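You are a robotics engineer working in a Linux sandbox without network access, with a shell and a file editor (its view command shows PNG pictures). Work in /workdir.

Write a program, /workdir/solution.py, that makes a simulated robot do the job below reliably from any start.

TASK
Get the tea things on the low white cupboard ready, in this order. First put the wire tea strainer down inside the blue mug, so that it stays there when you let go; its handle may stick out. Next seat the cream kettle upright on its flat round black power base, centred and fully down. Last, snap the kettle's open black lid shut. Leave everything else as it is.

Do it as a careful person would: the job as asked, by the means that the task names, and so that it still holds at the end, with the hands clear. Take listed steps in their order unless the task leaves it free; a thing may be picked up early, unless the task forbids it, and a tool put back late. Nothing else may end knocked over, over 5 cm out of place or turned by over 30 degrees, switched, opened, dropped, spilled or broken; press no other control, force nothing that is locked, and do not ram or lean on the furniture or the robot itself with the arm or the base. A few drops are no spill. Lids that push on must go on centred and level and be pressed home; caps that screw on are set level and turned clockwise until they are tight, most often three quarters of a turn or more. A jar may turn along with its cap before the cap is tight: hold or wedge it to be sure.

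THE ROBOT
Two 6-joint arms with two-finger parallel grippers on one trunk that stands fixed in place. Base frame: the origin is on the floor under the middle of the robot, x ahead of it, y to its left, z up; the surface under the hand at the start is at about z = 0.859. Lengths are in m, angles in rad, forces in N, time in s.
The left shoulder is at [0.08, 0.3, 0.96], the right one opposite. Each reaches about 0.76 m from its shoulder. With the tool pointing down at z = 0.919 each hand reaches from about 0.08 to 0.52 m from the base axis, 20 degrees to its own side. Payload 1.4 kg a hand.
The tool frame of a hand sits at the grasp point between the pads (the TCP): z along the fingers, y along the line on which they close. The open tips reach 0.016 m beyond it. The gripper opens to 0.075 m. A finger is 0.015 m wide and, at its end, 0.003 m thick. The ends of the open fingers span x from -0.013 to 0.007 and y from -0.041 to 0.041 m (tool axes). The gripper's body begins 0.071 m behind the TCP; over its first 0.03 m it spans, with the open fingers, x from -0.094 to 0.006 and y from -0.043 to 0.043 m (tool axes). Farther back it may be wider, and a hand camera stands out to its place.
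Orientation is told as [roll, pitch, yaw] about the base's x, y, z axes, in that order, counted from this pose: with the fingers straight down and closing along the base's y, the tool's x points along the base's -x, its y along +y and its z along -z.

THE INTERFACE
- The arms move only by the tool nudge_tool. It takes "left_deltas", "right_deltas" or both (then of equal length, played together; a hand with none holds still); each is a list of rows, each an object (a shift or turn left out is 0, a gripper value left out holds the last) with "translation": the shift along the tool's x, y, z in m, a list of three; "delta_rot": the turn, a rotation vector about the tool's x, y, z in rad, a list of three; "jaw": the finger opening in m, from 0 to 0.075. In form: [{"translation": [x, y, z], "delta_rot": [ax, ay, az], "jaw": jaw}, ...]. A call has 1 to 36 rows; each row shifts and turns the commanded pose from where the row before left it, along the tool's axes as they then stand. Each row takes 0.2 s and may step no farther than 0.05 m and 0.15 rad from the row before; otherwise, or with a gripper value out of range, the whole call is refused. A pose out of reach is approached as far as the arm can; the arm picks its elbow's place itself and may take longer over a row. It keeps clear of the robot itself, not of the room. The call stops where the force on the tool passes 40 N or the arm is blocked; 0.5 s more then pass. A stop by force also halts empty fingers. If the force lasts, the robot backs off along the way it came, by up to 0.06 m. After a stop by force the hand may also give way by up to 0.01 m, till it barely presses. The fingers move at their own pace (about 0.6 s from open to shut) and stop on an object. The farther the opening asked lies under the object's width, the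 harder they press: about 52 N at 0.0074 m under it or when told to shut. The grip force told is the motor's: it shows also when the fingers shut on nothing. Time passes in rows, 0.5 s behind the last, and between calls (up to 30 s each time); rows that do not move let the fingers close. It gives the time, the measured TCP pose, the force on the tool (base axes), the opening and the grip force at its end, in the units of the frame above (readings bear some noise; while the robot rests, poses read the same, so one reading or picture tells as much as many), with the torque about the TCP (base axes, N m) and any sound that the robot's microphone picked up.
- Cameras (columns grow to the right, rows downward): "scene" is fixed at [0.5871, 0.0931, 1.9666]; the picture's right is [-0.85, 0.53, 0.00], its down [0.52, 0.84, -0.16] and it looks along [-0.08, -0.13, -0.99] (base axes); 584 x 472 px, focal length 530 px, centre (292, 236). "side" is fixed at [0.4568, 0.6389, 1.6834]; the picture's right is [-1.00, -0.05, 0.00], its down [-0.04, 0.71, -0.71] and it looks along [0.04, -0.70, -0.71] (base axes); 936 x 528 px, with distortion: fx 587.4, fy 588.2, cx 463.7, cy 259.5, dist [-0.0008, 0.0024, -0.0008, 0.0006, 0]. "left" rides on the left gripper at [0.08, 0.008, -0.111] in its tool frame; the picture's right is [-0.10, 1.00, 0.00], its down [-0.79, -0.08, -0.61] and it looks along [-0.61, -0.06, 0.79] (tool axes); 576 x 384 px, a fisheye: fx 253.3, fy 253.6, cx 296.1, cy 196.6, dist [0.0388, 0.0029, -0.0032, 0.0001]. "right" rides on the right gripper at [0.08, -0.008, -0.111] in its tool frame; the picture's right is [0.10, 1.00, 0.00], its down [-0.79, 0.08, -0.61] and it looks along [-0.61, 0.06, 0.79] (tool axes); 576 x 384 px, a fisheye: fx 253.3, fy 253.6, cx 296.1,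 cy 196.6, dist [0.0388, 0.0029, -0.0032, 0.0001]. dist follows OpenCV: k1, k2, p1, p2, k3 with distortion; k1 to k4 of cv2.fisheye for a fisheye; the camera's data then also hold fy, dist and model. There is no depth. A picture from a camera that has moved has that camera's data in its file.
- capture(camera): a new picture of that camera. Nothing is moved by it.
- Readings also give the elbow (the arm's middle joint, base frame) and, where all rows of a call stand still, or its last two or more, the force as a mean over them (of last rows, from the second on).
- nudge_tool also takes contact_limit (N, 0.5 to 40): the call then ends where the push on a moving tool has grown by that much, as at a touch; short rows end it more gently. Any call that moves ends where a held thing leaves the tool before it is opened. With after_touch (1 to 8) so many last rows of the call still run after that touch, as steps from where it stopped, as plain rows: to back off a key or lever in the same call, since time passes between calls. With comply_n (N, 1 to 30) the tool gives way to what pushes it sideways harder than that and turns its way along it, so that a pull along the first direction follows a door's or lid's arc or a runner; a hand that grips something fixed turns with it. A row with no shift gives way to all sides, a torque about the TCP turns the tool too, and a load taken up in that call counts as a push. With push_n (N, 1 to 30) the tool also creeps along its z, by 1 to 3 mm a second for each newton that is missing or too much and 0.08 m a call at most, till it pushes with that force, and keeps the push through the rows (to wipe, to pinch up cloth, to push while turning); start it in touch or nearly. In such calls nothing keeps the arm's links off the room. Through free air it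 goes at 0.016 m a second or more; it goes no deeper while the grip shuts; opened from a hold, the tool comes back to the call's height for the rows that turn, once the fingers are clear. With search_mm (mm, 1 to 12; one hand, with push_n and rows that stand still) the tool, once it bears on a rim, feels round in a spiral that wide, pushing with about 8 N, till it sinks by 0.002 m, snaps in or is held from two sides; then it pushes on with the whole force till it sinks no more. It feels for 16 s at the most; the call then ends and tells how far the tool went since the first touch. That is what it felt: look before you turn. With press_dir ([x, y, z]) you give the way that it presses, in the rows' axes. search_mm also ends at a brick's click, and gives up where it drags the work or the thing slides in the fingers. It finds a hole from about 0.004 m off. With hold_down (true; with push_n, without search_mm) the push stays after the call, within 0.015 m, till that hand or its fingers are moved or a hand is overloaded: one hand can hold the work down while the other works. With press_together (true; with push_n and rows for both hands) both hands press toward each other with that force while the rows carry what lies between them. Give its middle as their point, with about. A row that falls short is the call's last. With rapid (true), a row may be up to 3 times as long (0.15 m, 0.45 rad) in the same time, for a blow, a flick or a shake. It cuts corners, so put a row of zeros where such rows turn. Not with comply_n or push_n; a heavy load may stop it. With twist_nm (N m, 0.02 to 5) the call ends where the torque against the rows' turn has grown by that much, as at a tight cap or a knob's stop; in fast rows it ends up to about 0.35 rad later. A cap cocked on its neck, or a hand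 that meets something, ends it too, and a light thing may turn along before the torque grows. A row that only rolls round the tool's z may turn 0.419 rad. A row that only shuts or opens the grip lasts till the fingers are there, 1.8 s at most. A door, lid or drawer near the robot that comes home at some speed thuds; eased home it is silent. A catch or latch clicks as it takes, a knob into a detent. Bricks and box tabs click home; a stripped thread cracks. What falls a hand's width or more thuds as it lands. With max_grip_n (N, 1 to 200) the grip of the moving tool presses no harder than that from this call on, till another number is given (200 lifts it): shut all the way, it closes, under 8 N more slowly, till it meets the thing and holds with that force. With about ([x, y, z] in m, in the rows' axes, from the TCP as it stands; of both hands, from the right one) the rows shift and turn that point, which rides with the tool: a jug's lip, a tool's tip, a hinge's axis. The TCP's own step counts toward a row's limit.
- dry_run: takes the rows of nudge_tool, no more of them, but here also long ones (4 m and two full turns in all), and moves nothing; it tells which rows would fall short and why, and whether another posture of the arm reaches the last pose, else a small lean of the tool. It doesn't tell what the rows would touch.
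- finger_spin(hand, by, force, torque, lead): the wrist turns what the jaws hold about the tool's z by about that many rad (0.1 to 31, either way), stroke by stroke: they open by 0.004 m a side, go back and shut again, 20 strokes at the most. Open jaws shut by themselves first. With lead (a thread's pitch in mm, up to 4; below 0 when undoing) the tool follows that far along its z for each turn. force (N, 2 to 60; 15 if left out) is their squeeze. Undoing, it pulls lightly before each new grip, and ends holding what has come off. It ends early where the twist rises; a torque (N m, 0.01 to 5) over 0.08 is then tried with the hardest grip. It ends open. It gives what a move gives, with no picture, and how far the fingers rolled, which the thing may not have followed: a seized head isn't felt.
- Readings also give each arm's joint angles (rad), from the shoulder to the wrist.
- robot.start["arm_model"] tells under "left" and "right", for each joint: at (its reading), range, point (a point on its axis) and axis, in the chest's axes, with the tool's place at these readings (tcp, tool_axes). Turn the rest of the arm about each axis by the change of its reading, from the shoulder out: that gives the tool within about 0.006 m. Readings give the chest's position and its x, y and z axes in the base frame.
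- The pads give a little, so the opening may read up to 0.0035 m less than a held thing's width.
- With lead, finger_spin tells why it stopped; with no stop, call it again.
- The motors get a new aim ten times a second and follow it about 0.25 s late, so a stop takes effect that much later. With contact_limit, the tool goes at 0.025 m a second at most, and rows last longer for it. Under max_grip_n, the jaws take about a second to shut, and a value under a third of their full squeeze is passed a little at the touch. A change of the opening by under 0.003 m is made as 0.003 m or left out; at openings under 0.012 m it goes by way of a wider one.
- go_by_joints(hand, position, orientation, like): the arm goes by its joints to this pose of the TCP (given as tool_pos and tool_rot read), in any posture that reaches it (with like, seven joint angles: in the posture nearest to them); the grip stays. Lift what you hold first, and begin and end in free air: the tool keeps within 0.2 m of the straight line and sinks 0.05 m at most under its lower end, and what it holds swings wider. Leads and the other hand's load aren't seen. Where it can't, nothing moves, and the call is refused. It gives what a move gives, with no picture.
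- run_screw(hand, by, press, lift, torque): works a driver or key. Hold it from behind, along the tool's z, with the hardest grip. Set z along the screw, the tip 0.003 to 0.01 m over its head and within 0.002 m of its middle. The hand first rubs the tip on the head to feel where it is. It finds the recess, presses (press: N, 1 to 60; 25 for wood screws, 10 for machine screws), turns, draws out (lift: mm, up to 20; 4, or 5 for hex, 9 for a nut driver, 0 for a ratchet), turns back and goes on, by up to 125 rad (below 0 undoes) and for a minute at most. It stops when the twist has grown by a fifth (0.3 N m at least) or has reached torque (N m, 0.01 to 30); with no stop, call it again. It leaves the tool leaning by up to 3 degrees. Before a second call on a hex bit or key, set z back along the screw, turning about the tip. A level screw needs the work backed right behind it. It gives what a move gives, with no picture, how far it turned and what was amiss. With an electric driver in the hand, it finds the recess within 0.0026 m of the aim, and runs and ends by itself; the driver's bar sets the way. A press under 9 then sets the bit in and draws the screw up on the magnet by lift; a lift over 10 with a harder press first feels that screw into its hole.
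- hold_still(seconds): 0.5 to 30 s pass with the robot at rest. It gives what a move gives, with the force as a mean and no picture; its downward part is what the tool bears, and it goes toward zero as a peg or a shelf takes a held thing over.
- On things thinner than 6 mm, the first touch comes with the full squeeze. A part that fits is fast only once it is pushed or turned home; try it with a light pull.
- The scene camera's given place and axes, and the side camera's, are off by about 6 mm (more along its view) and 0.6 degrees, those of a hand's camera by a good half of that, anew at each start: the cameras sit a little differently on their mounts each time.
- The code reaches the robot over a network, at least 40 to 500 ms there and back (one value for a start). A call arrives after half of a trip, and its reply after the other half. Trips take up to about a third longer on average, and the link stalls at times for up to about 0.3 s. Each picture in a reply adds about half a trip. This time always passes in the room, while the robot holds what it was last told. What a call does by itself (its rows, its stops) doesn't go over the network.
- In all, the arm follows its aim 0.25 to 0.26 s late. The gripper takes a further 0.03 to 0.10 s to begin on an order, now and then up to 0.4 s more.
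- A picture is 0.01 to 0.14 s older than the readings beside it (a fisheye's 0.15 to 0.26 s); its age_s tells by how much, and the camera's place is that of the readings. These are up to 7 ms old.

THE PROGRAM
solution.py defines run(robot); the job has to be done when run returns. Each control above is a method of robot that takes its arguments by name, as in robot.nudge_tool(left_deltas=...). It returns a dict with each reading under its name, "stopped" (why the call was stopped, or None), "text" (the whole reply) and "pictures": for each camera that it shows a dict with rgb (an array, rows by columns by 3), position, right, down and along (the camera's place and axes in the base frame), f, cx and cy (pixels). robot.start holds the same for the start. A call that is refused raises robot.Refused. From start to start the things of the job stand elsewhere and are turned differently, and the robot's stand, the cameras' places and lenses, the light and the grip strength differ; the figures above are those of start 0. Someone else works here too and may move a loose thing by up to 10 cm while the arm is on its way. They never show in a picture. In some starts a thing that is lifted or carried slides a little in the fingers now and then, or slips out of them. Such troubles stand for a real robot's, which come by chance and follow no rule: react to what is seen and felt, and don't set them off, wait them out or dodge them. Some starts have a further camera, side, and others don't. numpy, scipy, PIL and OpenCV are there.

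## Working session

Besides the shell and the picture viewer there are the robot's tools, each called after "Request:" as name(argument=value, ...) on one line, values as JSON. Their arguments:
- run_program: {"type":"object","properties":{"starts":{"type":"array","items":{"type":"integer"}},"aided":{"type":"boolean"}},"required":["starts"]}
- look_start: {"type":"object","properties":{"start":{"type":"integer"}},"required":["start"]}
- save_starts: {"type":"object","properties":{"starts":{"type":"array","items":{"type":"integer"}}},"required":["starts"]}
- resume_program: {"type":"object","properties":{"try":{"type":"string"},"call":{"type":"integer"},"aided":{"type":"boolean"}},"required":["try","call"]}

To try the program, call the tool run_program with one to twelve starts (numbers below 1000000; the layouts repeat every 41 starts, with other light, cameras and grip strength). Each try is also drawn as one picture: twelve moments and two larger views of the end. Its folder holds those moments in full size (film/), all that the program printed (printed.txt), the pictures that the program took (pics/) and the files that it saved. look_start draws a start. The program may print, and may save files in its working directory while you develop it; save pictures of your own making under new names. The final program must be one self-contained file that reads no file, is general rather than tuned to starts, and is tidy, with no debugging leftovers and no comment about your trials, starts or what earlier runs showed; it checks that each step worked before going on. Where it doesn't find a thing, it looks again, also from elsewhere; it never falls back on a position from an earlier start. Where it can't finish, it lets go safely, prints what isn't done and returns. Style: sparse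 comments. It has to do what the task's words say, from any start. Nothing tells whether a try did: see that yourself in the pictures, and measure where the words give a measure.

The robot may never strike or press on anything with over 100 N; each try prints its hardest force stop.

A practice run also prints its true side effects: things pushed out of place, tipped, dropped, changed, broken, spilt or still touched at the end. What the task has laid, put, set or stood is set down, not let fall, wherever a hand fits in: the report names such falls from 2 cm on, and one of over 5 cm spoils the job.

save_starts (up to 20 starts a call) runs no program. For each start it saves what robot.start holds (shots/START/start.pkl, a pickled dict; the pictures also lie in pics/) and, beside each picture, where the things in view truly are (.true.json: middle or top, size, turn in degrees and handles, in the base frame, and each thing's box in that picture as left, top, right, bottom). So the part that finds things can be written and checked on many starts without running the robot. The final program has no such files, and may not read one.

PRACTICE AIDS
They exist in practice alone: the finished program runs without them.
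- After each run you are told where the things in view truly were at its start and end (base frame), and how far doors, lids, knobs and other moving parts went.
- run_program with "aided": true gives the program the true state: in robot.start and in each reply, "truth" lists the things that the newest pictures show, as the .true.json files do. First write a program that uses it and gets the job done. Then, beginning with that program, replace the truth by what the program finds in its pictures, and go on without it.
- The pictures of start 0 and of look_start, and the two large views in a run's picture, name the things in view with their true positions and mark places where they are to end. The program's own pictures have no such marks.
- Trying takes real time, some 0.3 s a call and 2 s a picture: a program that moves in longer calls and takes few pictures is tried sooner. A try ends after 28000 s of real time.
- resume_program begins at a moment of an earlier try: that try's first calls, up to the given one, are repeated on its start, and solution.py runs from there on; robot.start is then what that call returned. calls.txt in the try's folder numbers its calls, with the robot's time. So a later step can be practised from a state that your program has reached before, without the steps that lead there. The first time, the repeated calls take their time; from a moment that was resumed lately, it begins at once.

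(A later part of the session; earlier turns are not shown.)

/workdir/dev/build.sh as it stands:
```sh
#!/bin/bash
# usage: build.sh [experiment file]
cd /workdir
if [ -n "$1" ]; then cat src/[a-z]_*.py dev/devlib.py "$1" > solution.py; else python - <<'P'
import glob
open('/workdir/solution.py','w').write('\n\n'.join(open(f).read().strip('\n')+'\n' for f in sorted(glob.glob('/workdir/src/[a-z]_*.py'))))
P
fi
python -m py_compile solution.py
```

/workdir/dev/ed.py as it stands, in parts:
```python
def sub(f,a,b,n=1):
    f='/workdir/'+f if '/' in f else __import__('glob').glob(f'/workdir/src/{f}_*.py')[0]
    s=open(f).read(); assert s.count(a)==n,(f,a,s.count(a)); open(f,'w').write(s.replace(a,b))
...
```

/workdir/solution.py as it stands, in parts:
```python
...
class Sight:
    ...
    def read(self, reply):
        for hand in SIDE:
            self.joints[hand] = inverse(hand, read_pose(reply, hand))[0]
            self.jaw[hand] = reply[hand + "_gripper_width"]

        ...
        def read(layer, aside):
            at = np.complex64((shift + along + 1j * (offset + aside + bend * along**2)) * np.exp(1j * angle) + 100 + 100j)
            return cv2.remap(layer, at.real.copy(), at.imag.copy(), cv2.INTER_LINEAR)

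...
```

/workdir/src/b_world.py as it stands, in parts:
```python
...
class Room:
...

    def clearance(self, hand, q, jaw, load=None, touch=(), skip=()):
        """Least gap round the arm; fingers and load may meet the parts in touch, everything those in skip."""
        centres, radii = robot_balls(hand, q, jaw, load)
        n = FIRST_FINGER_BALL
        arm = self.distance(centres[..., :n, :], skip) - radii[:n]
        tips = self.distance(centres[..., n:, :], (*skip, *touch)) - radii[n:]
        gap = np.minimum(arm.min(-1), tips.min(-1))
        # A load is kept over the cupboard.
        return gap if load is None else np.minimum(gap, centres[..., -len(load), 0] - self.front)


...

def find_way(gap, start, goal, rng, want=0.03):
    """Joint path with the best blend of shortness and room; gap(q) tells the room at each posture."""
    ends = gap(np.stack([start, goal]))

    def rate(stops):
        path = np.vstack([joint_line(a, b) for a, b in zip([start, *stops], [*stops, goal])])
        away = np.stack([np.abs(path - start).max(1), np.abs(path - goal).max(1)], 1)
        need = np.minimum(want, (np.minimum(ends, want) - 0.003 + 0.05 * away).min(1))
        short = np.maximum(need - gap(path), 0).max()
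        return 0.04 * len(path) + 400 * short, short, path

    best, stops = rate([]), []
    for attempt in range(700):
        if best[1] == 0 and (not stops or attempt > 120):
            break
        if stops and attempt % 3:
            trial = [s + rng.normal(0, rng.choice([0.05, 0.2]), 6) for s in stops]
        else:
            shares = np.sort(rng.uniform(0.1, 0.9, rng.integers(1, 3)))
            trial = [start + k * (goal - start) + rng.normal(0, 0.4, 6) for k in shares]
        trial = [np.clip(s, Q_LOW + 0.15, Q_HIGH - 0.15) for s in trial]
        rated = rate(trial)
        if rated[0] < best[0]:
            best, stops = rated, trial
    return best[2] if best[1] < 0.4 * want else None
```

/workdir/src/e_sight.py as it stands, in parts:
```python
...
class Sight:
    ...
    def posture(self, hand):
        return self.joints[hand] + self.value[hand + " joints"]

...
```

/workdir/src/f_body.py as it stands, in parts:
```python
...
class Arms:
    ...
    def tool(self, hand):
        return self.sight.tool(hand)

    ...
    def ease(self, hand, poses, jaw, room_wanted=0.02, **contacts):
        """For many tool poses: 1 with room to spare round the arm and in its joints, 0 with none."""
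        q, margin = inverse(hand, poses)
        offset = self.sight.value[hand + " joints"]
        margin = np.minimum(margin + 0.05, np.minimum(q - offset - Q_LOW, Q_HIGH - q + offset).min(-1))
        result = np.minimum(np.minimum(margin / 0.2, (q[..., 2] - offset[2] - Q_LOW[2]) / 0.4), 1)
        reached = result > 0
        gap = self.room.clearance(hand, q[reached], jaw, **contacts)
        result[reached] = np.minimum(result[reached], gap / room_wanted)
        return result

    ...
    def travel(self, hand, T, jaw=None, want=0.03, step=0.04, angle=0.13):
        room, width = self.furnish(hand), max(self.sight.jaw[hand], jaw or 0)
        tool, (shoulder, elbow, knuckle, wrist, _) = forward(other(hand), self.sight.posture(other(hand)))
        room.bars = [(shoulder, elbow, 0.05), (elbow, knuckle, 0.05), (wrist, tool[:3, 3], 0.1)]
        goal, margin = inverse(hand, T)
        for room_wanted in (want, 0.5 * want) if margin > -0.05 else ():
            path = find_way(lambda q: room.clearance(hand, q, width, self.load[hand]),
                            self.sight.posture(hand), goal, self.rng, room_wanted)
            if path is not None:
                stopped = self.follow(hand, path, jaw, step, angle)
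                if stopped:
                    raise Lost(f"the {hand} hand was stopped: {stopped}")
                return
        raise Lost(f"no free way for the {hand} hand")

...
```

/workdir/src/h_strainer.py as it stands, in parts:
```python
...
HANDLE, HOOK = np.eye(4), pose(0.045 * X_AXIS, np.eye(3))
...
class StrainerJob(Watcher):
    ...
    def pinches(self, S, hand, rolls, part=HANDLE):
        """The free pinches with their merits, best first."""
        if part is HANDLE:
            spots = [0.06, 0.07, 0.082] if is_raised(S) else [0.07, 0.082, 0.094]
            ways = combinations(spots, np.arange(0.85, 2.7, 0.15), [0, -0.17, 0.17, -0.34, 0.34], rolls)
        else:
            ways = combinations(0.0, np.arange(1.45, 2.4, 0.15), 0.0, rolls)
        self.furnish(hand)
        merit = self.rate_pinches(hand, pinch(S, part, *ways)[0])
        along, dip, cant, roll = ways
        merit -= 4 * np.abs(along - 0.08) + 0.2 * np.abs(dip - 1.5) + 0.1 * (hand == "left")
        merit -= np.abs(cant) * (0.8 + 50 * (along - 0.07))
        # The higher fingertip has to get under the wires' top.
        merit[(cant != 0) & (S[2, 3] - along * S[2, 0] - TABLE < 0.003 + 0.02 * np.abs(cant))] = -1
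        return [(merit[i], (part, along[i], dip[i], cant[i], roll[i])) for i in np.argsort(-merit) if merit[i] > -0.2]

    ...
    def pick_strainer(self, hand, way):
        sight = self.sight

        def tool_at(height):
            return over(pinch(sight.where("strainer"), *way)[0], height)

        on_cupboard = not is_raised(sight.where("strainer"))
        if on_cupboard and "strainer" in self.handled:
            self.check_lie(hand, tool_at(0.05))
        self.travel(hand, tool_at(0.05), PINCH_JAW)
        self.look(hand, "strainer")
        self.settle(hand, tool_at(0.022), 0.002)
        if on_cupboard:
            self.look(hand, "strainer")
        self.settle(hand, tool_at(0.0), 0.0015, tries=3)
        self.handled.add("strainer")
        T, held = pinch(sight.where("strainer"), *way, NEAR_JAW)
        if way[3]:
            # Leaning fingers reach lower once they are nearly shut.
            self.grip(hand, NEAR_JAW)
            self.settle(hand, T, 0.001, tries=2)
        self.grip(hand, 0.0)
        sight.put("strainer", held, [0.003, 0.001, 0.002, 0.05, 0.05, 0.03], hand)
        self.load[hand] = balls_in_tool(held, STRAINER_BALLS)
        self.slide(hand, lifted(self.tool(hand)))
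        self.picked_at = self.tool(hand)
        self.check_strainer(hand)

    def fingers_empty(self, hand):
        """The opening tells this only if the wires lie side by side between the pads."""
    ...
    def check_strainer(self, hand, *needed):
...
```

```bash
cd /workdir/runs; for r in 060_start18 061_start13 061_start19 061_start9 061_start21; do echo == $r; grep -n -A6 "pinch.*part" $r/printed.txt | cut -c1-150 | head -24; done
```

```text
== 060_start18
4:   pinch right part [ 0.015 -0.03 ] [0.   2.05 0.   3.14]
5-3 t134 r check_lie ba96/4
6-4 t138 r pick_strainer ba94/3
7-5 t144 r pick_strainer 
8-6 t151 r pick_strainer ba98/4 st72/8 j3.8 in[  3 -33  11]
9-7 t167 s strainer_is_in  DOUBT strainer
10-  note TRUE judged False [-0.129 -0.002  0.024] -123.0 3
== 061_start13
37:   pinch right part [-0.001  0.033] [0.   1.45 0.   3.14]
38-29 t250 r check_lie 
39-30 t254 r pick_strainer 
40-31 t260 r pick_strainer 
41-32 t269 r pick_strainer st63/4 j2.0 in[ 2 31 14]
42-33 t282 s strainer_is_in  DOUBT strainer
43-  note TRUE judged False [-0.096  0.062  0.024] 99.0 3
== 061_start19
29:   pinch right part [0.028 0.019] [0.   1.45 0.   0.  ]
30-25 t176 r check_lie 
31-26 t180 r pick_strainer 
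32-27 t184 r pick_strainer 
33-28 t190 r pick_strainer st83/7 j5.3 in[ -3 -30  10]
34-29 t207 s strainer_is_in  DOUBT strainer
35-  note TRUE judged False [-0.144 -0.191  0.024] 87.0 3
== 061_start9
31:   pinch right part [0.045 0.   ] [0.  1.6 0.  0. ]
32-25 t218 r check_lie st55/7
33-26 t223 r pick_strainer 
34-27 t229 r pick_strainer 
35-Trying again: the strainer isn't in the fingers.
36-28 t245 s strainer_is_in  DOUBT strainer
37-  note TRUE judged False [-0.064  0.027  0.024] -150.0 3
--
48:   pinch right part [0.045 0.   ] [0.   1.75 0.   3.14]
49-39 t348 r check_lie 
50-Trying again: the strainer doesn't lie as it seemed to.
51-40 t360 s strainer_is_in 
52-  note TRUE judged False [-0.064  0.027  0.024] -150.0 3
53:   pinch right part [0.028 0.019] [0.   1.9  0.   3.14]
54-41 t370 r check_lie ba100/3 bl54/2
55-42 t374 r pick_strainer ba100/3
56-43 t381 r pick_strainer ba100/2
57-44 t389 r pick_strainer ba100/2 st77/5 j1.8 in[-6 31  4]
58-Trying again: no free way for the right hand.
59-45 t418 s strainer_is_in  DOUBT kettle strainer base
--
63:   pinch left part [0.045 0.   ] [0.   1.9  0.   3.14]
64-48 t446 l check_lie ba100/2
65-Trying again: the strainer doesn't lie as it seemed to.
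== 061_start21
21:   pinch right part [0.045 0.   ] [0.   2.2  0.   3.14]
22-21 t180 r check_lie 
23-Trying again: the strainer doesn't lie as it seemed to.
24-22 t187 s strainer_is_in 
25-  note TRUE judged False [-0.015  0.049  0.024] 177.0 3
26:   pinch right part [-0.001 -0.033] [0.   2.35 0.   3.14]
27-23 t194 r check_lie st61/7
28-24 t199 r pick_strainer 
29-25 t202 r pick_strainer ke49/4
30-26 t209 r pick_strainer st75/6 DOUBT mug j3.2 in[  0 -33   6]
31-27 t215 s put_strainer_i st40/2 DOUBT mug j3.2 in[ -1 -33   8]
32-28 t215 s put_strainer_i st59/2 j3.2 in[ -1 -33   8]
```

```bash
cd /workdir; cat dev/ed.py; python - <<'P'
import sys; sys.path.insert(0,'dev')
from ed import *
sub('b','''        """Least gap round the arm; fingers and load may meet the parts in touch, everything those in skip."""''','''        """The gap round each ball; fingers and load may meet the parts in touch, everything those in skip."""''')
sub('b','def clearance(self, hand','def gaps(self, hand')
sub('b','''        gap = np.minimum(arm.min(-1), tips.min(-1))
        # A load is kept over the cupboard.
        return gap if load is None else np.minimum(gap, centres[..., -len(load), 0] - self.front)
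''','''        over_cupboard = [] if load is None else [centres[..., -len(load), :1] - self.front]
        return np.concatenate([arm, tips, *over_cupboard], -1)
''')
sub('b','''def find_way(gap, start, goal, rng, want=0.03):
    """Joint path with the best blend of shortness and room; gap(q) tells the room at each posture."""
    ends = gap(np.stack([start, goal]))
''','''def find_way(gaps, start, goal, rng, want=0.03):
    """Joint path with the best blend of shortness and room; gaps(q) tells the room round each part."""
    ends = gaps(np.stack([start, goal]))
    # Near the ends the way may be as tight as they are, but only what overlaps there may go on overlapping.
    ends = np.minimum(ends, np.clip(ends.min(1, keepdims=True), 0, want))
''')
sub('b','''        need = np.minimum(want, (np.minimum(ends, want) - 0.003 + 0.05 * away).min(1))
        short = np.maximum(need - gap(path), 0).max()
''','''        need = np.minimum(want, (ends - 0.003 + 0.05 * away[..., None]).min(1))
        short = np.maximum(need - gaps(path), 0).max()
''')
sub('f','gap = self.room.clearance(hand, q[reached], jaw, **contacts)','gap = self.room.gaps(hand, q[reached], jaw, **contacts).min(-1)')
sub('f','room.clearance(hand, q, width, self.load[hand])','room.gaps(hand, q, width, self.load[hand])')
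sub('h','np.arange(1.45, 2.4, 0.15)','np.arange(1.45, 2.1, 0.15)')
sub('h','''        self.picked_at = self.tool(hand)
        self.check_strainer(hand)
''','''        self.picked_at = self.tool(hand)
        if way[0] is HANDLE:
            self.check_strainer(hand)
''')
P
grep -n "clearance" src/*.py dev/*.py | head; dev/build.sh dev/exp19.py
```

```text
def sub(f,a,b,n=1):
    f='/workdir/'+f if '/' in f else __import__('glob').glob(f'/workdir/src/{f}_*.py')[0]
    s=open(f).read(); assert s.count(a)==n,(f,a,s.count(a)); open(f,'w').write(s.replace(a,b))
def swap(f,start,end,new):
    f='/workdir/'+f if '/' in f else __import__('glob').glob(f'/workdir/src/{f}_*.py')[0]
    s=open(f).read(); i=s.index(start); j=s.index(end,i+1) if end else len(s); open(f,'w').write(s[:i]+new+s[j:])
dev/exp1.py:12:        if m<0.08 or room.clearance(h,q,0.075)<0.025: return False
dev/exp1.py:13:        path=find_way(lambda q:room.clearance(h,q,0.075),inverse(h,cmd[h])[0],q,rng,0.04)
```

Request:
run_program(starts=[9,21,19,26,33,36], aided=true)

```text
start 9: the program ran to its end; ended at 789 s after 249 calls; force stops 0; side effects: none; picture: runs/062_start9/film.png
truly, at the start (base frame, m): tea strainer middle [0.365, -0.188, 0.884], turned -86.0 degrees; mug top [0.556, -0.069, 0.867], turned -12.0 degrees; kettle middle [0.469, 0.07, 0.958], turned -180.0 degrees; kettle base top [0.563, 0.301, 0.877], turned -129.0 degrees; kettle lid middle [0.447, 0.069, 1.116], turned to 81.9 degrees (shut 0.0, open 82.0); kettle switch middle [0.445, 0.167, 0.882], turned to -0.0 degrees (shut 0.0, open 14.0); blender speed dial middle [0.427, -0.29, 0.945], turned to 0.0 degrees (shut 0.0, open 120.0); kettle base middle [0.563, 0.301, 0.871], turned -129.0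 degrees; right cupboard door middle [0.317, -0.244, 0.67], turned to 0.0 degrees (shut 0.0, open 108.0); blender middle [0.52, -0.29, 0.935], turned -90.0 degrees; left cupboard door middle [0.317, 0.204, 0.67], turned to 0.0 degrees (shut 0.0, open 108.0); blender jug middle [0.52, -0.315, 1.113], turned -90.0 degrees; mug middle [0.574, -0.073, 0.907], turned -12.0 degrees; kettle base cord middle [0.719, 0.143, 0.889]; blender lid middle [0.52, -0.29, 1.222], turned -90.0 degrees; blender cord middle [0.712, -0.19, 0.889]
truly, at the end (base frame, m): tea strainer middle [0.576, -0.053, 0.949], turned -146.0 degrees; mug top [0.561, -0.063, 0.867], turned -12.0 degrees; kettle middle [0.469, 0.07, 0.958], turned -180.0 degrees; kettle base top [0.563, 0.301, 0.877], turned -129.0 degrees; kettle lid middle [0.447, 0.069, 1.116], turned to 81.9 degrees (shut 0.0, open 82.0); blender jug middle [0.52, -0.315, 1.113], turned -90.0 degrees; blender speed dial middle [0.427, -0.29, 0.945], turned to 0.0 degrees (shut 0.0, open 120.0); blender lid middle [0.52, -0.29, 1.222], turned -90.0 degrees; blender middle [0.52, -0.29, 0.935], turned -90.0 degrees; kettle switch middle [0.445, 0.167, 0.882], turned to 0.0 degrees (shut 0.0, open 14.0); kettle base middle [0.563, 0.301, 0.871], turned -129.0 degrees
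truly, parts that move: kettle lid turns from 0 (shut) to 82 (open) degrees: 81.9 at the start, 81.9 to 81.9 on the way, 81.9 at the end; kettle switch turns from 0 (shut) to 14 (open) degrees: -0 at the start, -0 to -0 on the way, 0 at the end; blender speed dial turns from 0 (shut) to 120 (open) degrees: 0 at the start, 0 to 0 on the way, 0 at the end; right cupboard door turns from 0 (shut) to 108 (open) degrees: 0 at the start, 0 to 0 on the way, 0 at the end; left cupboard door turns from 0 (shut) to 108 (open) degrees: 0 at the start, 0 to 0 on the way, 0 at the end
                                                                                                                                                                                                                                                                                                                                                                                                                                                                                                                                                                                                                                                                                                                                                                                                                                                                                                                                                                                                                                                                                                                                                                                                                                                                                                                                                                                                                                                                                                                                                                                                                                                                                                                                                                                                                                                                                             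                                                                                                                                                                                                                                                                                                                                                                                                                                                                                                                                                                                                                                                                                                     .

start 21: the program ran to its end; ended at 108 s after 45 calls; force stops 0; side effects: none; picture: runs/062_start21/film.png
truly, at the start (base frame, m): tea strainer middle [0.39, -0.23, 0.884], turned -90.0 degrees; mug top [0.493, -0.168, 0.867], turned -100.0 degrees; kettle middle [0.467, -0.031, 0.958], turned -180.0 degrees; kettle base top [0.627, 0.084, 0.877], turned 176.0 degrees; kettle lid middle [0.445, -0.032, 1.116], turned to 82.0 degrees (shut 0.0, open 82.0); blender speed dial middle [0.427, -0.39, 0.945], turned to 0.0 degrees (shut 0.0, open 120.0); right cupboard door middle [0.317, -0.344, 0.67], turned to 0.0 degrees (shut 0.0, open 108.0); mug middle [0.49, -0.186, 0.907], turned -100.0 degrees; blender middle [0.52, -0.39, 0.935], turned -90.0 degrees; kettle switch middle [0.443, 0.065, 0.882], turned to 0.0 degrees (shut 0.0, open 14.0); left cupboard door middle [0.317, 0.104, 0.67], turned to 0.0 degrees (shut 0.0, open 108.0); blender jug middle [0.52, -0.415, 1.113], turned -90.0 degrees; kettle base middle [0.627, 0.084, 0.871], turned 176.0 degrees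; blender lid middle [0.52, -0.39, 1.222], turned -90.0 degrees; blender cord middle [0.712, -0.29, 0.889]
truly, at the end (base frame, m): tea strainer middle [0.516, -0.167, 0.953], turned -178.0 degrees; mug top [0.492, -0.168, 0.867], turned -101.0 degrees; kettle middle [0.467, -0.031, 0.958], turned -180.0 degrees; kettle base top [0.627, 0.084, 0.877], turned 176.0 degrees; kettle lid middle [0.445, -0.032, 1.116], turned to 82.0 degrees (shut 0.0, open 82.0); blender speed dial middle [0.427, -0.39, 0.945], turned to 0.0 degrees (shut 0.0, open 120.0); blender jug middle [0.52, -0.415, 1.113], turned -90.0 degrees; blender lid middle [0.52, -0.39, 1.222], turned -90.0 degrees; blender middle [0.52, -0.39, 0.935], turned -90.0 degrees; mug middle [0.489, -0.185, 0.907], turned -101.0 degrees
truly, parts that move: kettle lid turns from 0 (shut) to 82 (open) degrees: 82 at the start, 82 to 82 on the way, 82 at the end; blender speed dial turns from 0 (shut) to 120 (open) degrees: 0 at the start, 0 to 0 on the way, 0 at the end; right cupboard door turns from 0 (shut) to 108 (open) degrees: 0 at the start, 0 to 0 on the way, 0 at the end; kettle switch turns from 0 (shut) to 14 (open) degrees: 0 at the start, 0 to 0 on the way, 0 at the end; left cupboard door turns from 0 (shut) to 108 (open) degrees: 0 at the start, 0 to 0 on the way, 0 at the end
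                                                                                                                                                                                                                                                                                                                                                                                                                                                                                                                                                                                                                                                                                                                                                                                                                                                                                                                                                                                                                                                                                                                                                                                                                                                                                                                                                                                                                                                                                                                                                                                                                                                                                                                                                                                                                                                                                                                                                                                                                                                                                                                                                                                                                                                                                                                                                                                                                                                                                                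                                                                                                  .

start 19: the program ran to its end; ended at 211 s after 99 calls; force stops 0; side effects: none; picture: runs/062_start19/film.png
truly, at the start (base frame, m): tea strainer middle [0.364, -0.14, 0.884], turned -99.0 degrees; mug top [0.508, -0.085, 0.867], turned -131.0 degrees; kettle middle [0.469, 0.07, 0.958], turned -180.0 degrees; kettle base top [0.584, 0.302, 0.877], turned -40.0 degrees; kettle lid middle [0.447, 0.069, 1.116], turned to 81.9 degrees (shut 0.0, open 82.0); blender speed dial middle [0.427, -0.29, 0.945], turned to 0.0 degrees (shut 0.0, open 120.0); kettle switch middle [0.445, 0.167, 0.882], turned to -0.0 degrees (shut 0.0, open 14.0); kettle base middle [0.584, 0.302, 0.871], turned -40.0 degrees; blender middle [0.52, -0.29, 0.935], turned -90.0 degrees; right cupboard door middle [0.317, -0.244, 0.67], turned to 0.0 degrees (shut 0.0, open 108.0); blender drive middle [0.52, -0.29, 1.006], turned to 0.0 degrees (shut 0.0, open 180.0); left cupboard door middle [0.317, 0.204, 0.67], turned to 0.0 degrees (shut 0.0, open 108.0); mug middle [0.496, -0.099, 0.907], turned -131.0 degrees; blender jug middle [0.52, -0.315, 1.113], turned -90.0 degrees; kettle base cord middle [0.72, 0.238, 0.91]; blender lid middle [0.52, -0.29, 1.222], turned -90.0 degrees
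truly, at the end (base frame, m): tea strainer middle [0.533, -0.076, 0.951], turned -164.0 degrees; mug top [0.514, -0.082, 0.867], turned -129.0 degrees; kettle middle [0.469, 0.07, 0.958], turned -180.0 degrees; kettle base top [0.584, 0.302, 0.877], turned -40.0 degrees; kettle lid middle [0.447, 0.069, 1.116], turned to 81.9 degrees (shut 0.0, open 82.0); blender jug middle [0.52, -0.315, 1.113], turned -90.0 degrees; blender speed dial middle [0.427, -0.29, 0.945], turned to 0.0 degrees (shut 0.0, open 120.0); blender lid middle [0.52, -0.29, 1.222], turned -90.0 degrees; blender drive middle [0.52, -0.29, 1.006], turned to 0.0 degrees (shut 0.0, open 180.0); blender middle [0.52, -0.29, 0.935], turned -90.0 degrees; kettle switch middle [0.445, 0.167, 0.882], turned to -0.0 degrees (shut 0.0, open 14.0); kettle base middle [0.584, 0.302, 0.871], turned -40.0 degrees
truly, parts that move: kettle lid turns from 0 (shut) to 82 (open) degrees: 81.9 at the start, 81.9 to 81.9 on the way, 81.9 at the end; blender speed dial turns from 0 (shut) to 120 (open) degrees: 0 at the start, 0 to 0 on the way, 0 at the end; kettle switch turns from 0 (shut) to 14 (open) degrees: -0 at the start, -0 to -0 on the way, -0 at the end; right cupboard door turns from 0 (shut) to 108 (open) degrees: 0 at the start, 0 to 0 on the way, 0 at the end; blender drive turns from 0 (shut) to 180 (open) degrees: 0 at the start, 0 to 0 on the way, 0 at the end; left cupboard door turns from 0 (shut) to 108 (open) degrees: 0 at the start, 0 to 0 on the way, 0 at the end
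                                                                                                                                                                                                                                                                                                                                                                                                                                                                                                                                                                                                                                                                                                                                                                                                                                                                                                                                                                                                                                                                                                                                                                                                                                                                                                                                                                                                                                                                                                                                                                                                                                                                                                                                                                                                                                                                                                                                                                                                                                                                                                                                                                                                                                                                                                                                                                                                                                                                                                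                                                                                                  .

start 26: the program ran to its end; ended at 289 s after 89 calls; force stops 0; side effects: none; picture: runs/062_start26/film.png
truly, at the start (base frame, m): tea strainer middle [0.49, -0.13, 0.884], turned -90.0 degrees; mug top [0.613, -0.112, 0.867], turned 108.0 degrees; kettle middle [0.569, 0.07, 0.958], turned -180.0 degrees; kettle base top [0.546, 0.335, 0.877], turned -108.0 degrees; kettle lid middle [0.547, 0.069, 1.116], turned to 81.9 degrees (shut 0.0, open 82.0); blender speed dial middle [0.527, -0.29, 0.945], turned to 0.0 degrees (shut 0.0, open 120.0); kettle base middle [0.546, 0.335, 0.871], turned -108.0 degrees; kettle switch middle [0.545, 0.167, 0.882], turned to -0.0 degrees (shut 0.0, open 14.0); right cupboard door middle [0.417, -0.244, 0.67], turned to 0.0 degrees (shut 0.0, open 108.0); blender middle [0.62, -0.29, 0.935], turned -90.0 degrees; left cupboard door middle [0.417, 0.204, 0.67], turned to 0.0 degrees (shut 0.0, open 108.0); blender drive middle [0.62, -0.29, 1.006], turned to 0.0 degrees (shut 0.0, open 180.0); mug middle [0.607, -0.095, 0.907], turned 108.0 degrees; blender jug middle [0.62, -0.315, 1.113], turned -90.0 degrees; kettle base cord middle [0.749, 0.202, 0.918]; blender lid middle [0.62, -0.29, 1.222], turned -90.0 degrees
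truly, at the end (base frame, m): tea strainer middle [0.558, -0.072, 0.923], turned -155.0 degrees; mug top [0.613, -0.112, 0.867], turned 107.0 degrees; kettle middle [0.569, 0.07, 0.958], turned -180.0 degrees; kettle base top [0.546, 0.335, 0.877], turned -108.0 degrees; kettle lid middle [0.547, 0.069, 1.116], turned to 81.9 degrees (shut 0.0, open 82.0); blender speed dial middle [0.527, -0.29, 0.945], turned to 0.0 degrees (shut 0.0, open 120.0); blender jug middle [0.62, -0.315, 1.113], turned -90.0 degrees; blender lid middle [0.62, -0.29, 1.222], turned -90.0 degrees; blender drive middle [0.62, -0.29, 1.006], turned to 0.0 degrees (shut 0.0, open 180.0); kettle base middle [0.546, 0.335, 0.871], turned -108.0 degrees; blender middle [0.62, -0.29, 0.935], turned -90.0 degrees; kettle switch middle [0.545, 0.167, 0.882], turned to -0.0 degrees (shut 0.0, open 14.0)
truly, parts that move: kettle lid turns from 0 (shut) to 82 (open) degrees: 81.9 at the start, 81.9 to 81.9 on the way, 81.9 at the end; blender speed dial turns from 0 (shut) to 120 (open) degrees: 0 at the start, 0 to 0 on the way, 0 at the end; kettle switch turns from 0 (shut) to 14 (open) degrees: -0 at the start, -0 to -0 on the way, -0 at the end; right cupboard door turns from 0 (shut) to 108 (open) degrees: 0 at the start, 0 to 0 on the way, 0 at the end; left cupboard door turns from 0 (shut) to 108 (open) degrees: 0 at the start, 0 to 0 on the way, 0 at the end; blender drive turns from 0 (shut) to 180 (open) degrees: 0 at the start, 0 to 0 on the way, 0 at the end
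                                                                                                                                                                                                                                                                                                                                                                                                                                                                                                                                                                                                                                                                                                                                                                                                                                                                                                                                                                                                                                                                                                                                                                                                                                                                                                                                                                                                                                                                                                                                                                                                                                                                                                                                                                                                                                                                                                                                                                                                                                                                                                                                                                                                                                                                                                                                                                                                                                                                                                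                                                                                                  .

start 33: the program ran to its end; ended at 263 s after 117 calls; force stops 0; side effects: none; picture: runs/062_start33/film.png
truly, at the start (base frame, m): tea strainer middle [0.39, -0.18, 0.884], turned -90.0 degrees; mug top [0.658, -0.118, 0.867], turned 73.0 degrees; kettle middle [0.472, 0.041, 0.958], turned -169.0 degrees; kettle base top [0.558, 0.242, 0.877], turned -91.0 degrees; kettle lid middle [0.451, 0.036, 1.116], turned to 81.9 degrees (shut 0.0, open 82.0); blender speed dial middle [0.427, -0.34, 0.945], turned to 0.0 degrees (shut 0.0, open 120.0); kettle base middle [0.558, 0.242, 0.871], turned -91.0 degrees; kettle switch middle [0.43, 0.131, 0.882], turned to -0.0 degrees (shut 0.0, open 14.0); right cupboard door middle [0.317, -0.294, 0.67], turned to 0.0 degrees (shut 0.0, open 108.0); blender middle [0.52, -0.34, 0.935], turned -90.0 degrees; blender drive middle [0.52, -0.34, 1.006], turned to 0.0 degrees (shut 0.0, open 180.0); left cupboard door middle [0.317, 0.154, 0.67], turned to 0.0 degrees (shut 0.0, open 108.0); blender jug middle [0.52, -0.365, 1.113], turned -90.0 degrees; kettle base cord middle [0.732, 0.126, 0.889]; blender lid middle [0.52, -0.34, 1.222], turned -90.0 degrees; mug middle [0.663, -0.101, 0.907], turned 73.0 degrees
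truly, at the end (base frame, m): tea strainer middle [0.692, -0.145, 0.955], turned -164.0 degrees; mug top [0.672, -0.15, 0.867], turned 57.0 degrees; kettle middle [0.472, 0.041, 0.958], turned -169.0 degrees; kettle base top [0.558, 0.242, 0.877], turned -91.0 degrees; kettle lid middle [0.451, 0.036, 1.116], turned to 81.9 degrees (shut 0.0, open 82.0); blender speed dial middle [0.427, -0.34, 0.945], turned to 0.0 degrees (shut 0.0, open 120.0); blender jug middle [0.52, -0.365, 1.113], turned -90.0 degrees; blender lid middle [0.52, -0.34, 1.222], turned -90.0 degrees; blender drive middle [0.52, -0.34, 1.006], turned to 0.0 degrees (shut 0.0, open 180.0); blender middle [0.52, -0.34, 0.935], turned -90.0 degrees; kettle switch middle [0.43, 0.131, 0.882], turned to -0.0 degrees (shut 0.0, open 14.0); kettle base middle [0.558, 0.242, 0.871], turned -91.0 degrees
truly, parts that move: kettle lid turns from 0 (shut) to 82 (open) degrees: 81.9 at the start, 81.9 to 81.9 on the way, 81.9 at the end; blender speed dial turns from 0 (shut) to 120 (open) degrees: 0 at the start, 0 to 0 on the way, 0 at the end; kettle switch turns from 0 (shut) to 14 (open) degrees: -0 at the start, -0 to -0 on the way, -0 at the end; right cupboard door turns from 0 (shut) to 108 (open) degrees: 0 at the start, 0 to 0 on the way, 0 at the end; blender drive turns from 0 (shut) to 180 (open) degrees: 0 at the start, 0 to 0 on the way, 0 at the end; left cupboard door turns from 0 (shut) to 108 (open) degrees: 0 at the start, 0 to 0 on the way, 0 at the end
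                                                                                                                                                                                                                                                                                                                                                                                                                                                                                                                                                                                                                                                                                                                                                                                                                                                                                                                                                                                                                                                                                                                                                                                                                                                                                                                                                                                                                                                                                                                                                                                                                                                                                                                                                                                                                                                                                                                                                                                                                                                                                                                                                                                                                                                                                                                                                                                                                                                                                                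                                                                                                  .

start 36: the program ran to its end; ended at 208 s after 56 calls; force stops 0; side effects: none; picture: runs/062_start36/film.png
truly, at the start (base frame, m): tea strainer middle [0.436, -0.223, 0.884], turned -88.0 degrees; mug top [0.707, -0.101, 0.867], turned -19.0 degrees; kettle middle [0.517, 0.019, 0.958], turned -180.0 degrees; kettle base top [0.679, 0.135, 0.877], turned -58.0 degrees; kettle lid middle [0.495, 0.018, 1.116], turned to 82.0 degrees (shut 0.0, open 82.0); blender speed dial middle [0.477, -0.34, 0.945], turned to 0.0 degrees (shut 0.0, open 120.0); kettle switch middle [0.493, 0.115, 0.882], turned to 0.0 degrees (shut 0.0, open 14.0); right cupboard door middle [0.367, -0.294, 0.67], turned to 0.0 degrees (shut 0.0, open 108.0); left cupboard door middle [0.367, 0.154, 0.67], turned to 0.0 degrees (shut 0.0, open 108.0); blender middle [0.57, -0.34, 0.935], turned -90.0 degrees; blender drive middle [0.57, -0.34, 1.006], turned to 0.0 degrees (shut 0.0, open 180.0); kettle base middle [0.679, 0.135, 0.871], turned -58.0 degrees; blender jug middle [0.57, -0.365, 1.113], turned -90.0 degrees; blender lid middle [0.57, -0.34, 1.222], turned -90.0 degrees
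truly, at the end (base frame, m): tea strainer middle [0.672, -0.158, 0.884], turned 175.0 degrees; mug top [0.707, -0.101, 0.867], turned -19.0 degrees; kettle middle [0.517, 0.019, 0.958], turned -180.0 degrees; kettle base top [0.679, 0.135, 0.877], turned -58.0 degrees; kettle lid middle [0.495, 0.018, 1.116], turned to 82.0 degrees (shut 0.0, open 82.0); blender speed dial middle [0.477, -0.34, 0.945], turned to 0.0 degrees (shut 0.0, open 120.0); blender jug middle [0.57, -0.365, 1.113], turned -90.0 degrees; blender lid middle [0.57, -0.34, 1.222], turned -90.0 degrees; blender drive middle [0.57, -0.34, 1.006], turned to 0.0 degrees (shut 0.0, open 180.0); blender middle [0.57, -0.34, 0.935], turned -90.0 degrees; kettle switch middle [0.493, 0.115, 0.882], turned to 0.0 degrees (shut 0.0, open 14.0)
truly, parts that move: kettle lid turns from 0 (shut) to 82 (open) degrees: 82 at the start, 82 to 82 on the way, 82 at the end; blender speed dial turns from 0 (shut) to 120 (open) degrees: 0 at the start, 0 to 0 on the way, 0 at the end; kettle switch turns from 0 (shut) to 14 (open) degrees: 0 at the start, 0 to 0 on the way, 0 at the end; right cupboard door turns from 0 (shut) to 108 (open) degrees: 0 at the start, 0 to 0 on the way, 0 at the end; left cupboard door turns from 0 (shut) to 108 (open) degrees: 0 at the start, 0 to 0 on the way, 0 at the end; blender drive turns from 0 (shut) to 180 (open) degrees: 0 at the start, 0 to 0 on the way, 0 at the end
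                                                                                                                                                                                                                                                                                                                                                                                                                                                                                                                                                                                                                                                                                                                                                                                                                                                                                                                                                                                                                                                                                                                                                                                                                                                                                                                                                                                                                                                                                                                                                                                                                                                                                                                                                                                                                                                                                                                                                                                                                                                                                                                                                                                                                                                                                                                                                                                                                                                                                                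                                                                                                  .
```

```bash
cd /workdir; cp -r src keep/src_062; cat dev/exp11.py; cat dev/sum.sh dev/brief.sh; for s in 9 26 36; do echo == $s; grep -v "^[0-9]* t" runs/062_start$s/printed.txt | cut -c1-130 | head -40; done
```

```text
for _n in ('put_strainer_in_mug','put_kettle_on_base','shut_lid'):
    def _wrap(f,n):
        def g(B):
            f(B); S=B.sight; pickle.dump((S.state(),B.aim,B.way,B.fitted,S.joints),open(f'state_{n[:5]}.pkl','wb')); print('==',n,f"t{B.reply['t']:.0f}")
        return g
    setattr(Job,_n,_wrap(getattr(Job,_n),_n))
_run=run
def run(robot):
    try: _run(robot)
    finally: pad()
#!/bin/bash
for d in /workdir/runs/$1*/; do echo "== $(basename $d)"; grep -v '^$' $d/printed.txt | grep -E 'Trying|Stopped|While|!!|TROUBLE|DONE|latch|pinch|DOUBT|^==|Error|Trace|note' | grep -v 'heard: click$' | cut -c1-${2:-120}; done
#!/bin/bash
for d in /workdir/runs/$1*/; do echo "== $(basename $d)"; grep -E 'note|Trying|TROUBLE|DONE|pinch|!!|hangs|Error|Stopped|While' $d/printed.txt | grep -v 'heard: click$' | sed 's/array(//g; s/  */ /g; s/Trying again: //; s/note //' | cut -c1-${2:-70} | head -${3:-24} | paste -sd'|'; done
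== 9
   pinch right [0.08 1.45 0.   3.14]
  !! heard: thud
Trying again: staged drop.
  note TRUE judged False [-0.082 -0.018  0.064] -143.0 48
   pinch right part [ 0.028 -0.019] [0.   1.75 0.   3.14]
Trying again: the strainer doesn't lie as it seemed to.
  note TRUE judged False [-0.082 -0.018  0.064] -143.0 48
   pinch right part [0.028 0.019] [0.   1.75 0.   3.14]
  note TRUE judged False [-0.082 -0.018  0.064] -143.0 48
   pinch right part [0.045 0.   ] [0.   1.75 0.   3.14]
  note TRUE judged False [-0.082 -0.018  0.064] -143.0 48
   pinch right part [0.045 0.   ] [0.   1.75 0.   3.14]
  note TRUE judged False [-0.08  -0.023  0.064] -139.0 48
   pinch right part [0.045 0.   ] [0.   1.6  0.   3.14]
  note TRUE judged False [-0.072 -0.01   0.024] -132.0 0
   pinch right part [ 0.015 -0.03 ] [0.   1.75 0.   3.14]
  note TRUE judged False [-0.129 -0.092  0.024] -145.0 3
   pinch right [0.07 1.75 0.   3.14]
  note TRUE judged True [0.015 0.01  0.089] -146.0 74
DONE
                                                                                                                                  
== 26
   pinch right [0.09 1.9  0.   3.14]
Trying again: staged drop.
  note TRUE judged False [-0.055  0.04   0.063] -155.0 47
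   pinch right part [0.045 0.   ] [0.   1.75 0.   3.14]
Trying again: the strainer isn't where it was.
  note TRUE judged False [-0.055  0.04   0.063] -155.0 47
   pinch right part [0.045 0.   ] [0.   1.75 0.   3.14]
Trying again: the strainer doesn't lie as it seemed to.
  note TRUE judged False [-0.055  0.04   0.063] -155.0 47
   pinch right part [0.045 0.   ] [0.   1.75 0.   3.14]
Trying again: the strainer doesn't lie as it seemed to.
  note TRUE judged False [-0.055  0.04   0.063] -155.0 47
   pinch right part [0.045 0.   ] [0.   1.75 0.   3.14]
Trying again: the strainer doesn't lie as it seemed to.
  note TRUE judged False [-0.055  0.04   0.063] -155.0 47
   pinch right part [0.045 0.   ] [0.   1.75 0.   3.14]
Trying again: the strainer doesn't lie as it seemed to.
  note TRUE judged False [-0.055  0.04   0.063] -155.0 47
   pinch right part [0.045 0.   ] [0.   1.75 0.   3.14]
Trying again: the strainer doesn't lie as it seemed to.
  note TRUE judged False [-0.055  0.04   0.063] -155.0 47
   pinch right part [ 0.028 -0.019] [0.   1.9  0.   3.14]
Trying again: the strainer doesn't lie as it seemed to.
  note TRUE judged False [-0.055  0.04   0.063] -155.0 47
TROUBLE enough
                                                                                                                                  
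== 36
   pinch right [0.08 1.6  0.   3.14]
  !! heard: thud
Trying again: staged drop.
  !! right hand out of reach, approached as far as the arm can: row 22 (row 22: the arm can't take that pose from this posture; sh
Trying again: the right hand was stopped: out of reach.
  note TRUE judged False [-0.035 -0.057  0.024] 175.0 3
Trying again: the strainer is out of reach.
  note TRUE judged False [-0.035 -0.057  0.024] 175.0 3
Trying again: the strainer is out of reach.
  note TRUE judged False [-0.035 -0.057  0.024] 175.0 3
Trying again: the strainer is out of reach.
  note TRUE judged False [-0.035 -0.057  0.024] 175.0 3
Trying again: the strainer is out of reach.
  note TRUE judged False [-0.035 -0.057  0.024] 175.0 3
Trying again: the strainer is out of reach.
  note TRUE judged False [-0.035 -0.057  0.024] 175.0 3
Trying again: the strainer is out of reach.
  note TRUE judged False [-0.035 -0.057  0.024] 175.0 3
Trying again: the strainer is out of reach.
  note TRUE judged False [-0.035 -0.057  0.024] 175.0 3
TROUBLE enough
                                                                                                                                  
```

```bash
cd /workdir; dev/build.sh; python - <<'P'
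import ast,re,collections
src=open('solution.py').read(); t=ast.parse(src)
defs=[]
for n in ast.walk(t):
    if isinstance(n,(ast.FunctionDef,ast.ClassDef)): defs.append(n.name)
for n in t.body:
    if isinstance(n,ast.Assign):
        for x in n.targets:
            defs+=[y.id for y in ast.walk(x) if isinstance(y,ast.Name)]
words=collections.Counter(re.findall(r'\w+',src))
print('unused',[d for d in defs if words[d]<2])
for f in ast.walk(t):
    if isinstance(f,ast.FunctionDef):
        st={x.id for x in ast.walk(f) if isinstance(x,ast.Name) and isinstance(x.ctx,ast.Store)}|{a.arg for a in f.args.args}
        ld={x.id for x in ast.walk(f) if isinstance(x,ast.Name) and isinstance(x.ctx,ast.Load)}
        u=st-ld-{'_','self'}
        if u: print(f.name,u)
attrs=collections.Counter(re.findall(r'\.(\w+)',src))
print([a for a in set(re.findall(r'self\.(\w+)',src)) if attrs[a]<2 and words[a]<2])
for i,l in enumerate(src.split('\n'),1):
    if len(l)>128: print(i,len(l),l.strip()[:90])
P
grep -n "#" solution.py | cut -c1-160; wc solution.py
```

```text
unused ['run', 'forget']
[]
443 133 return np.vstack({"mug": mug_outline, "base": base_outline, "blender": blender_outline, "s
955 133 merits = np.array([picture.support(seen_from @ draws, handle[(handle[:, 0] < -0.05) & (sid
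1221 130 there = {name: move @ P if name == "camera" or sight.holder.get(name) == hand else P for n
1490 135 seen = [sight.unhidden(picture, {**poses, "camera": T @ np.linalg.inv(poses[hand]) @ poses
1507 131 merit, S = sight.match_handle(views, strainer_in_mug(M, *combinations(ALL_ROUND, np.arange
1637 133 merit = self.ease(hand, backed(K @ grip, np.array([[0.0], [0.075]])), HANDLE_JAW, 0.008, s
1652 129 gaps = (room.distance(place(kettles, KETTLE_BALLS[:, :3]), ("table", *WHOLE_KETTLE)) - KET
1657 133 ease.append(self.ease(hand, np.stack([tools, backed(tools, 0.045)]), HANDLE_JAW, 0.008, sk
1659 133 ease = np.minimum(np.minimum.accumulate(np.minimum(on_way, gaps[:, None] / 0.01)), np.mini
1660 135 merit = np.where((ease > 0.15) & (angles > 0.3), np.minimum(ease, 0.8) + 0.5 * angles, -99
1792 129 self.sight.put("base", pose(edge + give @ (B[:3, 3] - edge), give @ B[:3, :3]), [0.003, 0.
9:# ---------------------------------------------------------------- geometry
83:# ---------------------------------------------------------------- arm kinematics
147:# ---------------------------------------------------------------- keeping clear
255:    # Near the ends the way may be as tight as they are, but only what overlaps there may go on overlapping.
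281:# ---------------------------------------------------------------- outlines
282:# An outline is a table of edge points: place, tangent, outward direction and kind.
283:# A thing's frame stands on the surface with x toward its handle; the strainer's lies in its ring, x away from the handle.
446:# ---------------------------------------------------------------- pictures
594:# ---------------------------------------------------------------- where everything is
759:            # The cupboard's front edge looks like a wire, and so does the ring of a lying strainer from its own level.
821:                # The shapes are known to about half a millimetre, however many points agree.
1004:# ---------------------------------------------------------------- moving
1009:FLEX_PER_NEWTON = np.array([0.0, 0.0004, 0.0007, 0.0009, 0.0, 0.0])  # The readings don't show this.
1156:# ---------------------------------------------------------------- looking
1173:            # The joints' offsets change with the posture.
1268:# ---------------------------------------------------------------- the strainer
1275:# Where to pinch, each with its x along the wire: the handle, the small hook opposite, and spots round the rim.
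1340:        # The higher fingertip has to get under the wires' top.
1398:            # Leaning fingers reach lower once they are nearly shut.
1578:# ---------------------------------------------------------------- the kettle
1609:    fouled = False  # The cord lies across the base or props it up.
1801:        # A short first step turns the joints' friction round while the kettle is still in the clear.
1924:# ---------------------------------------------------------------- the lid
2014:# ---------------------------------------------------------------- the whole job
  2060  11937 102594 solution.py
```

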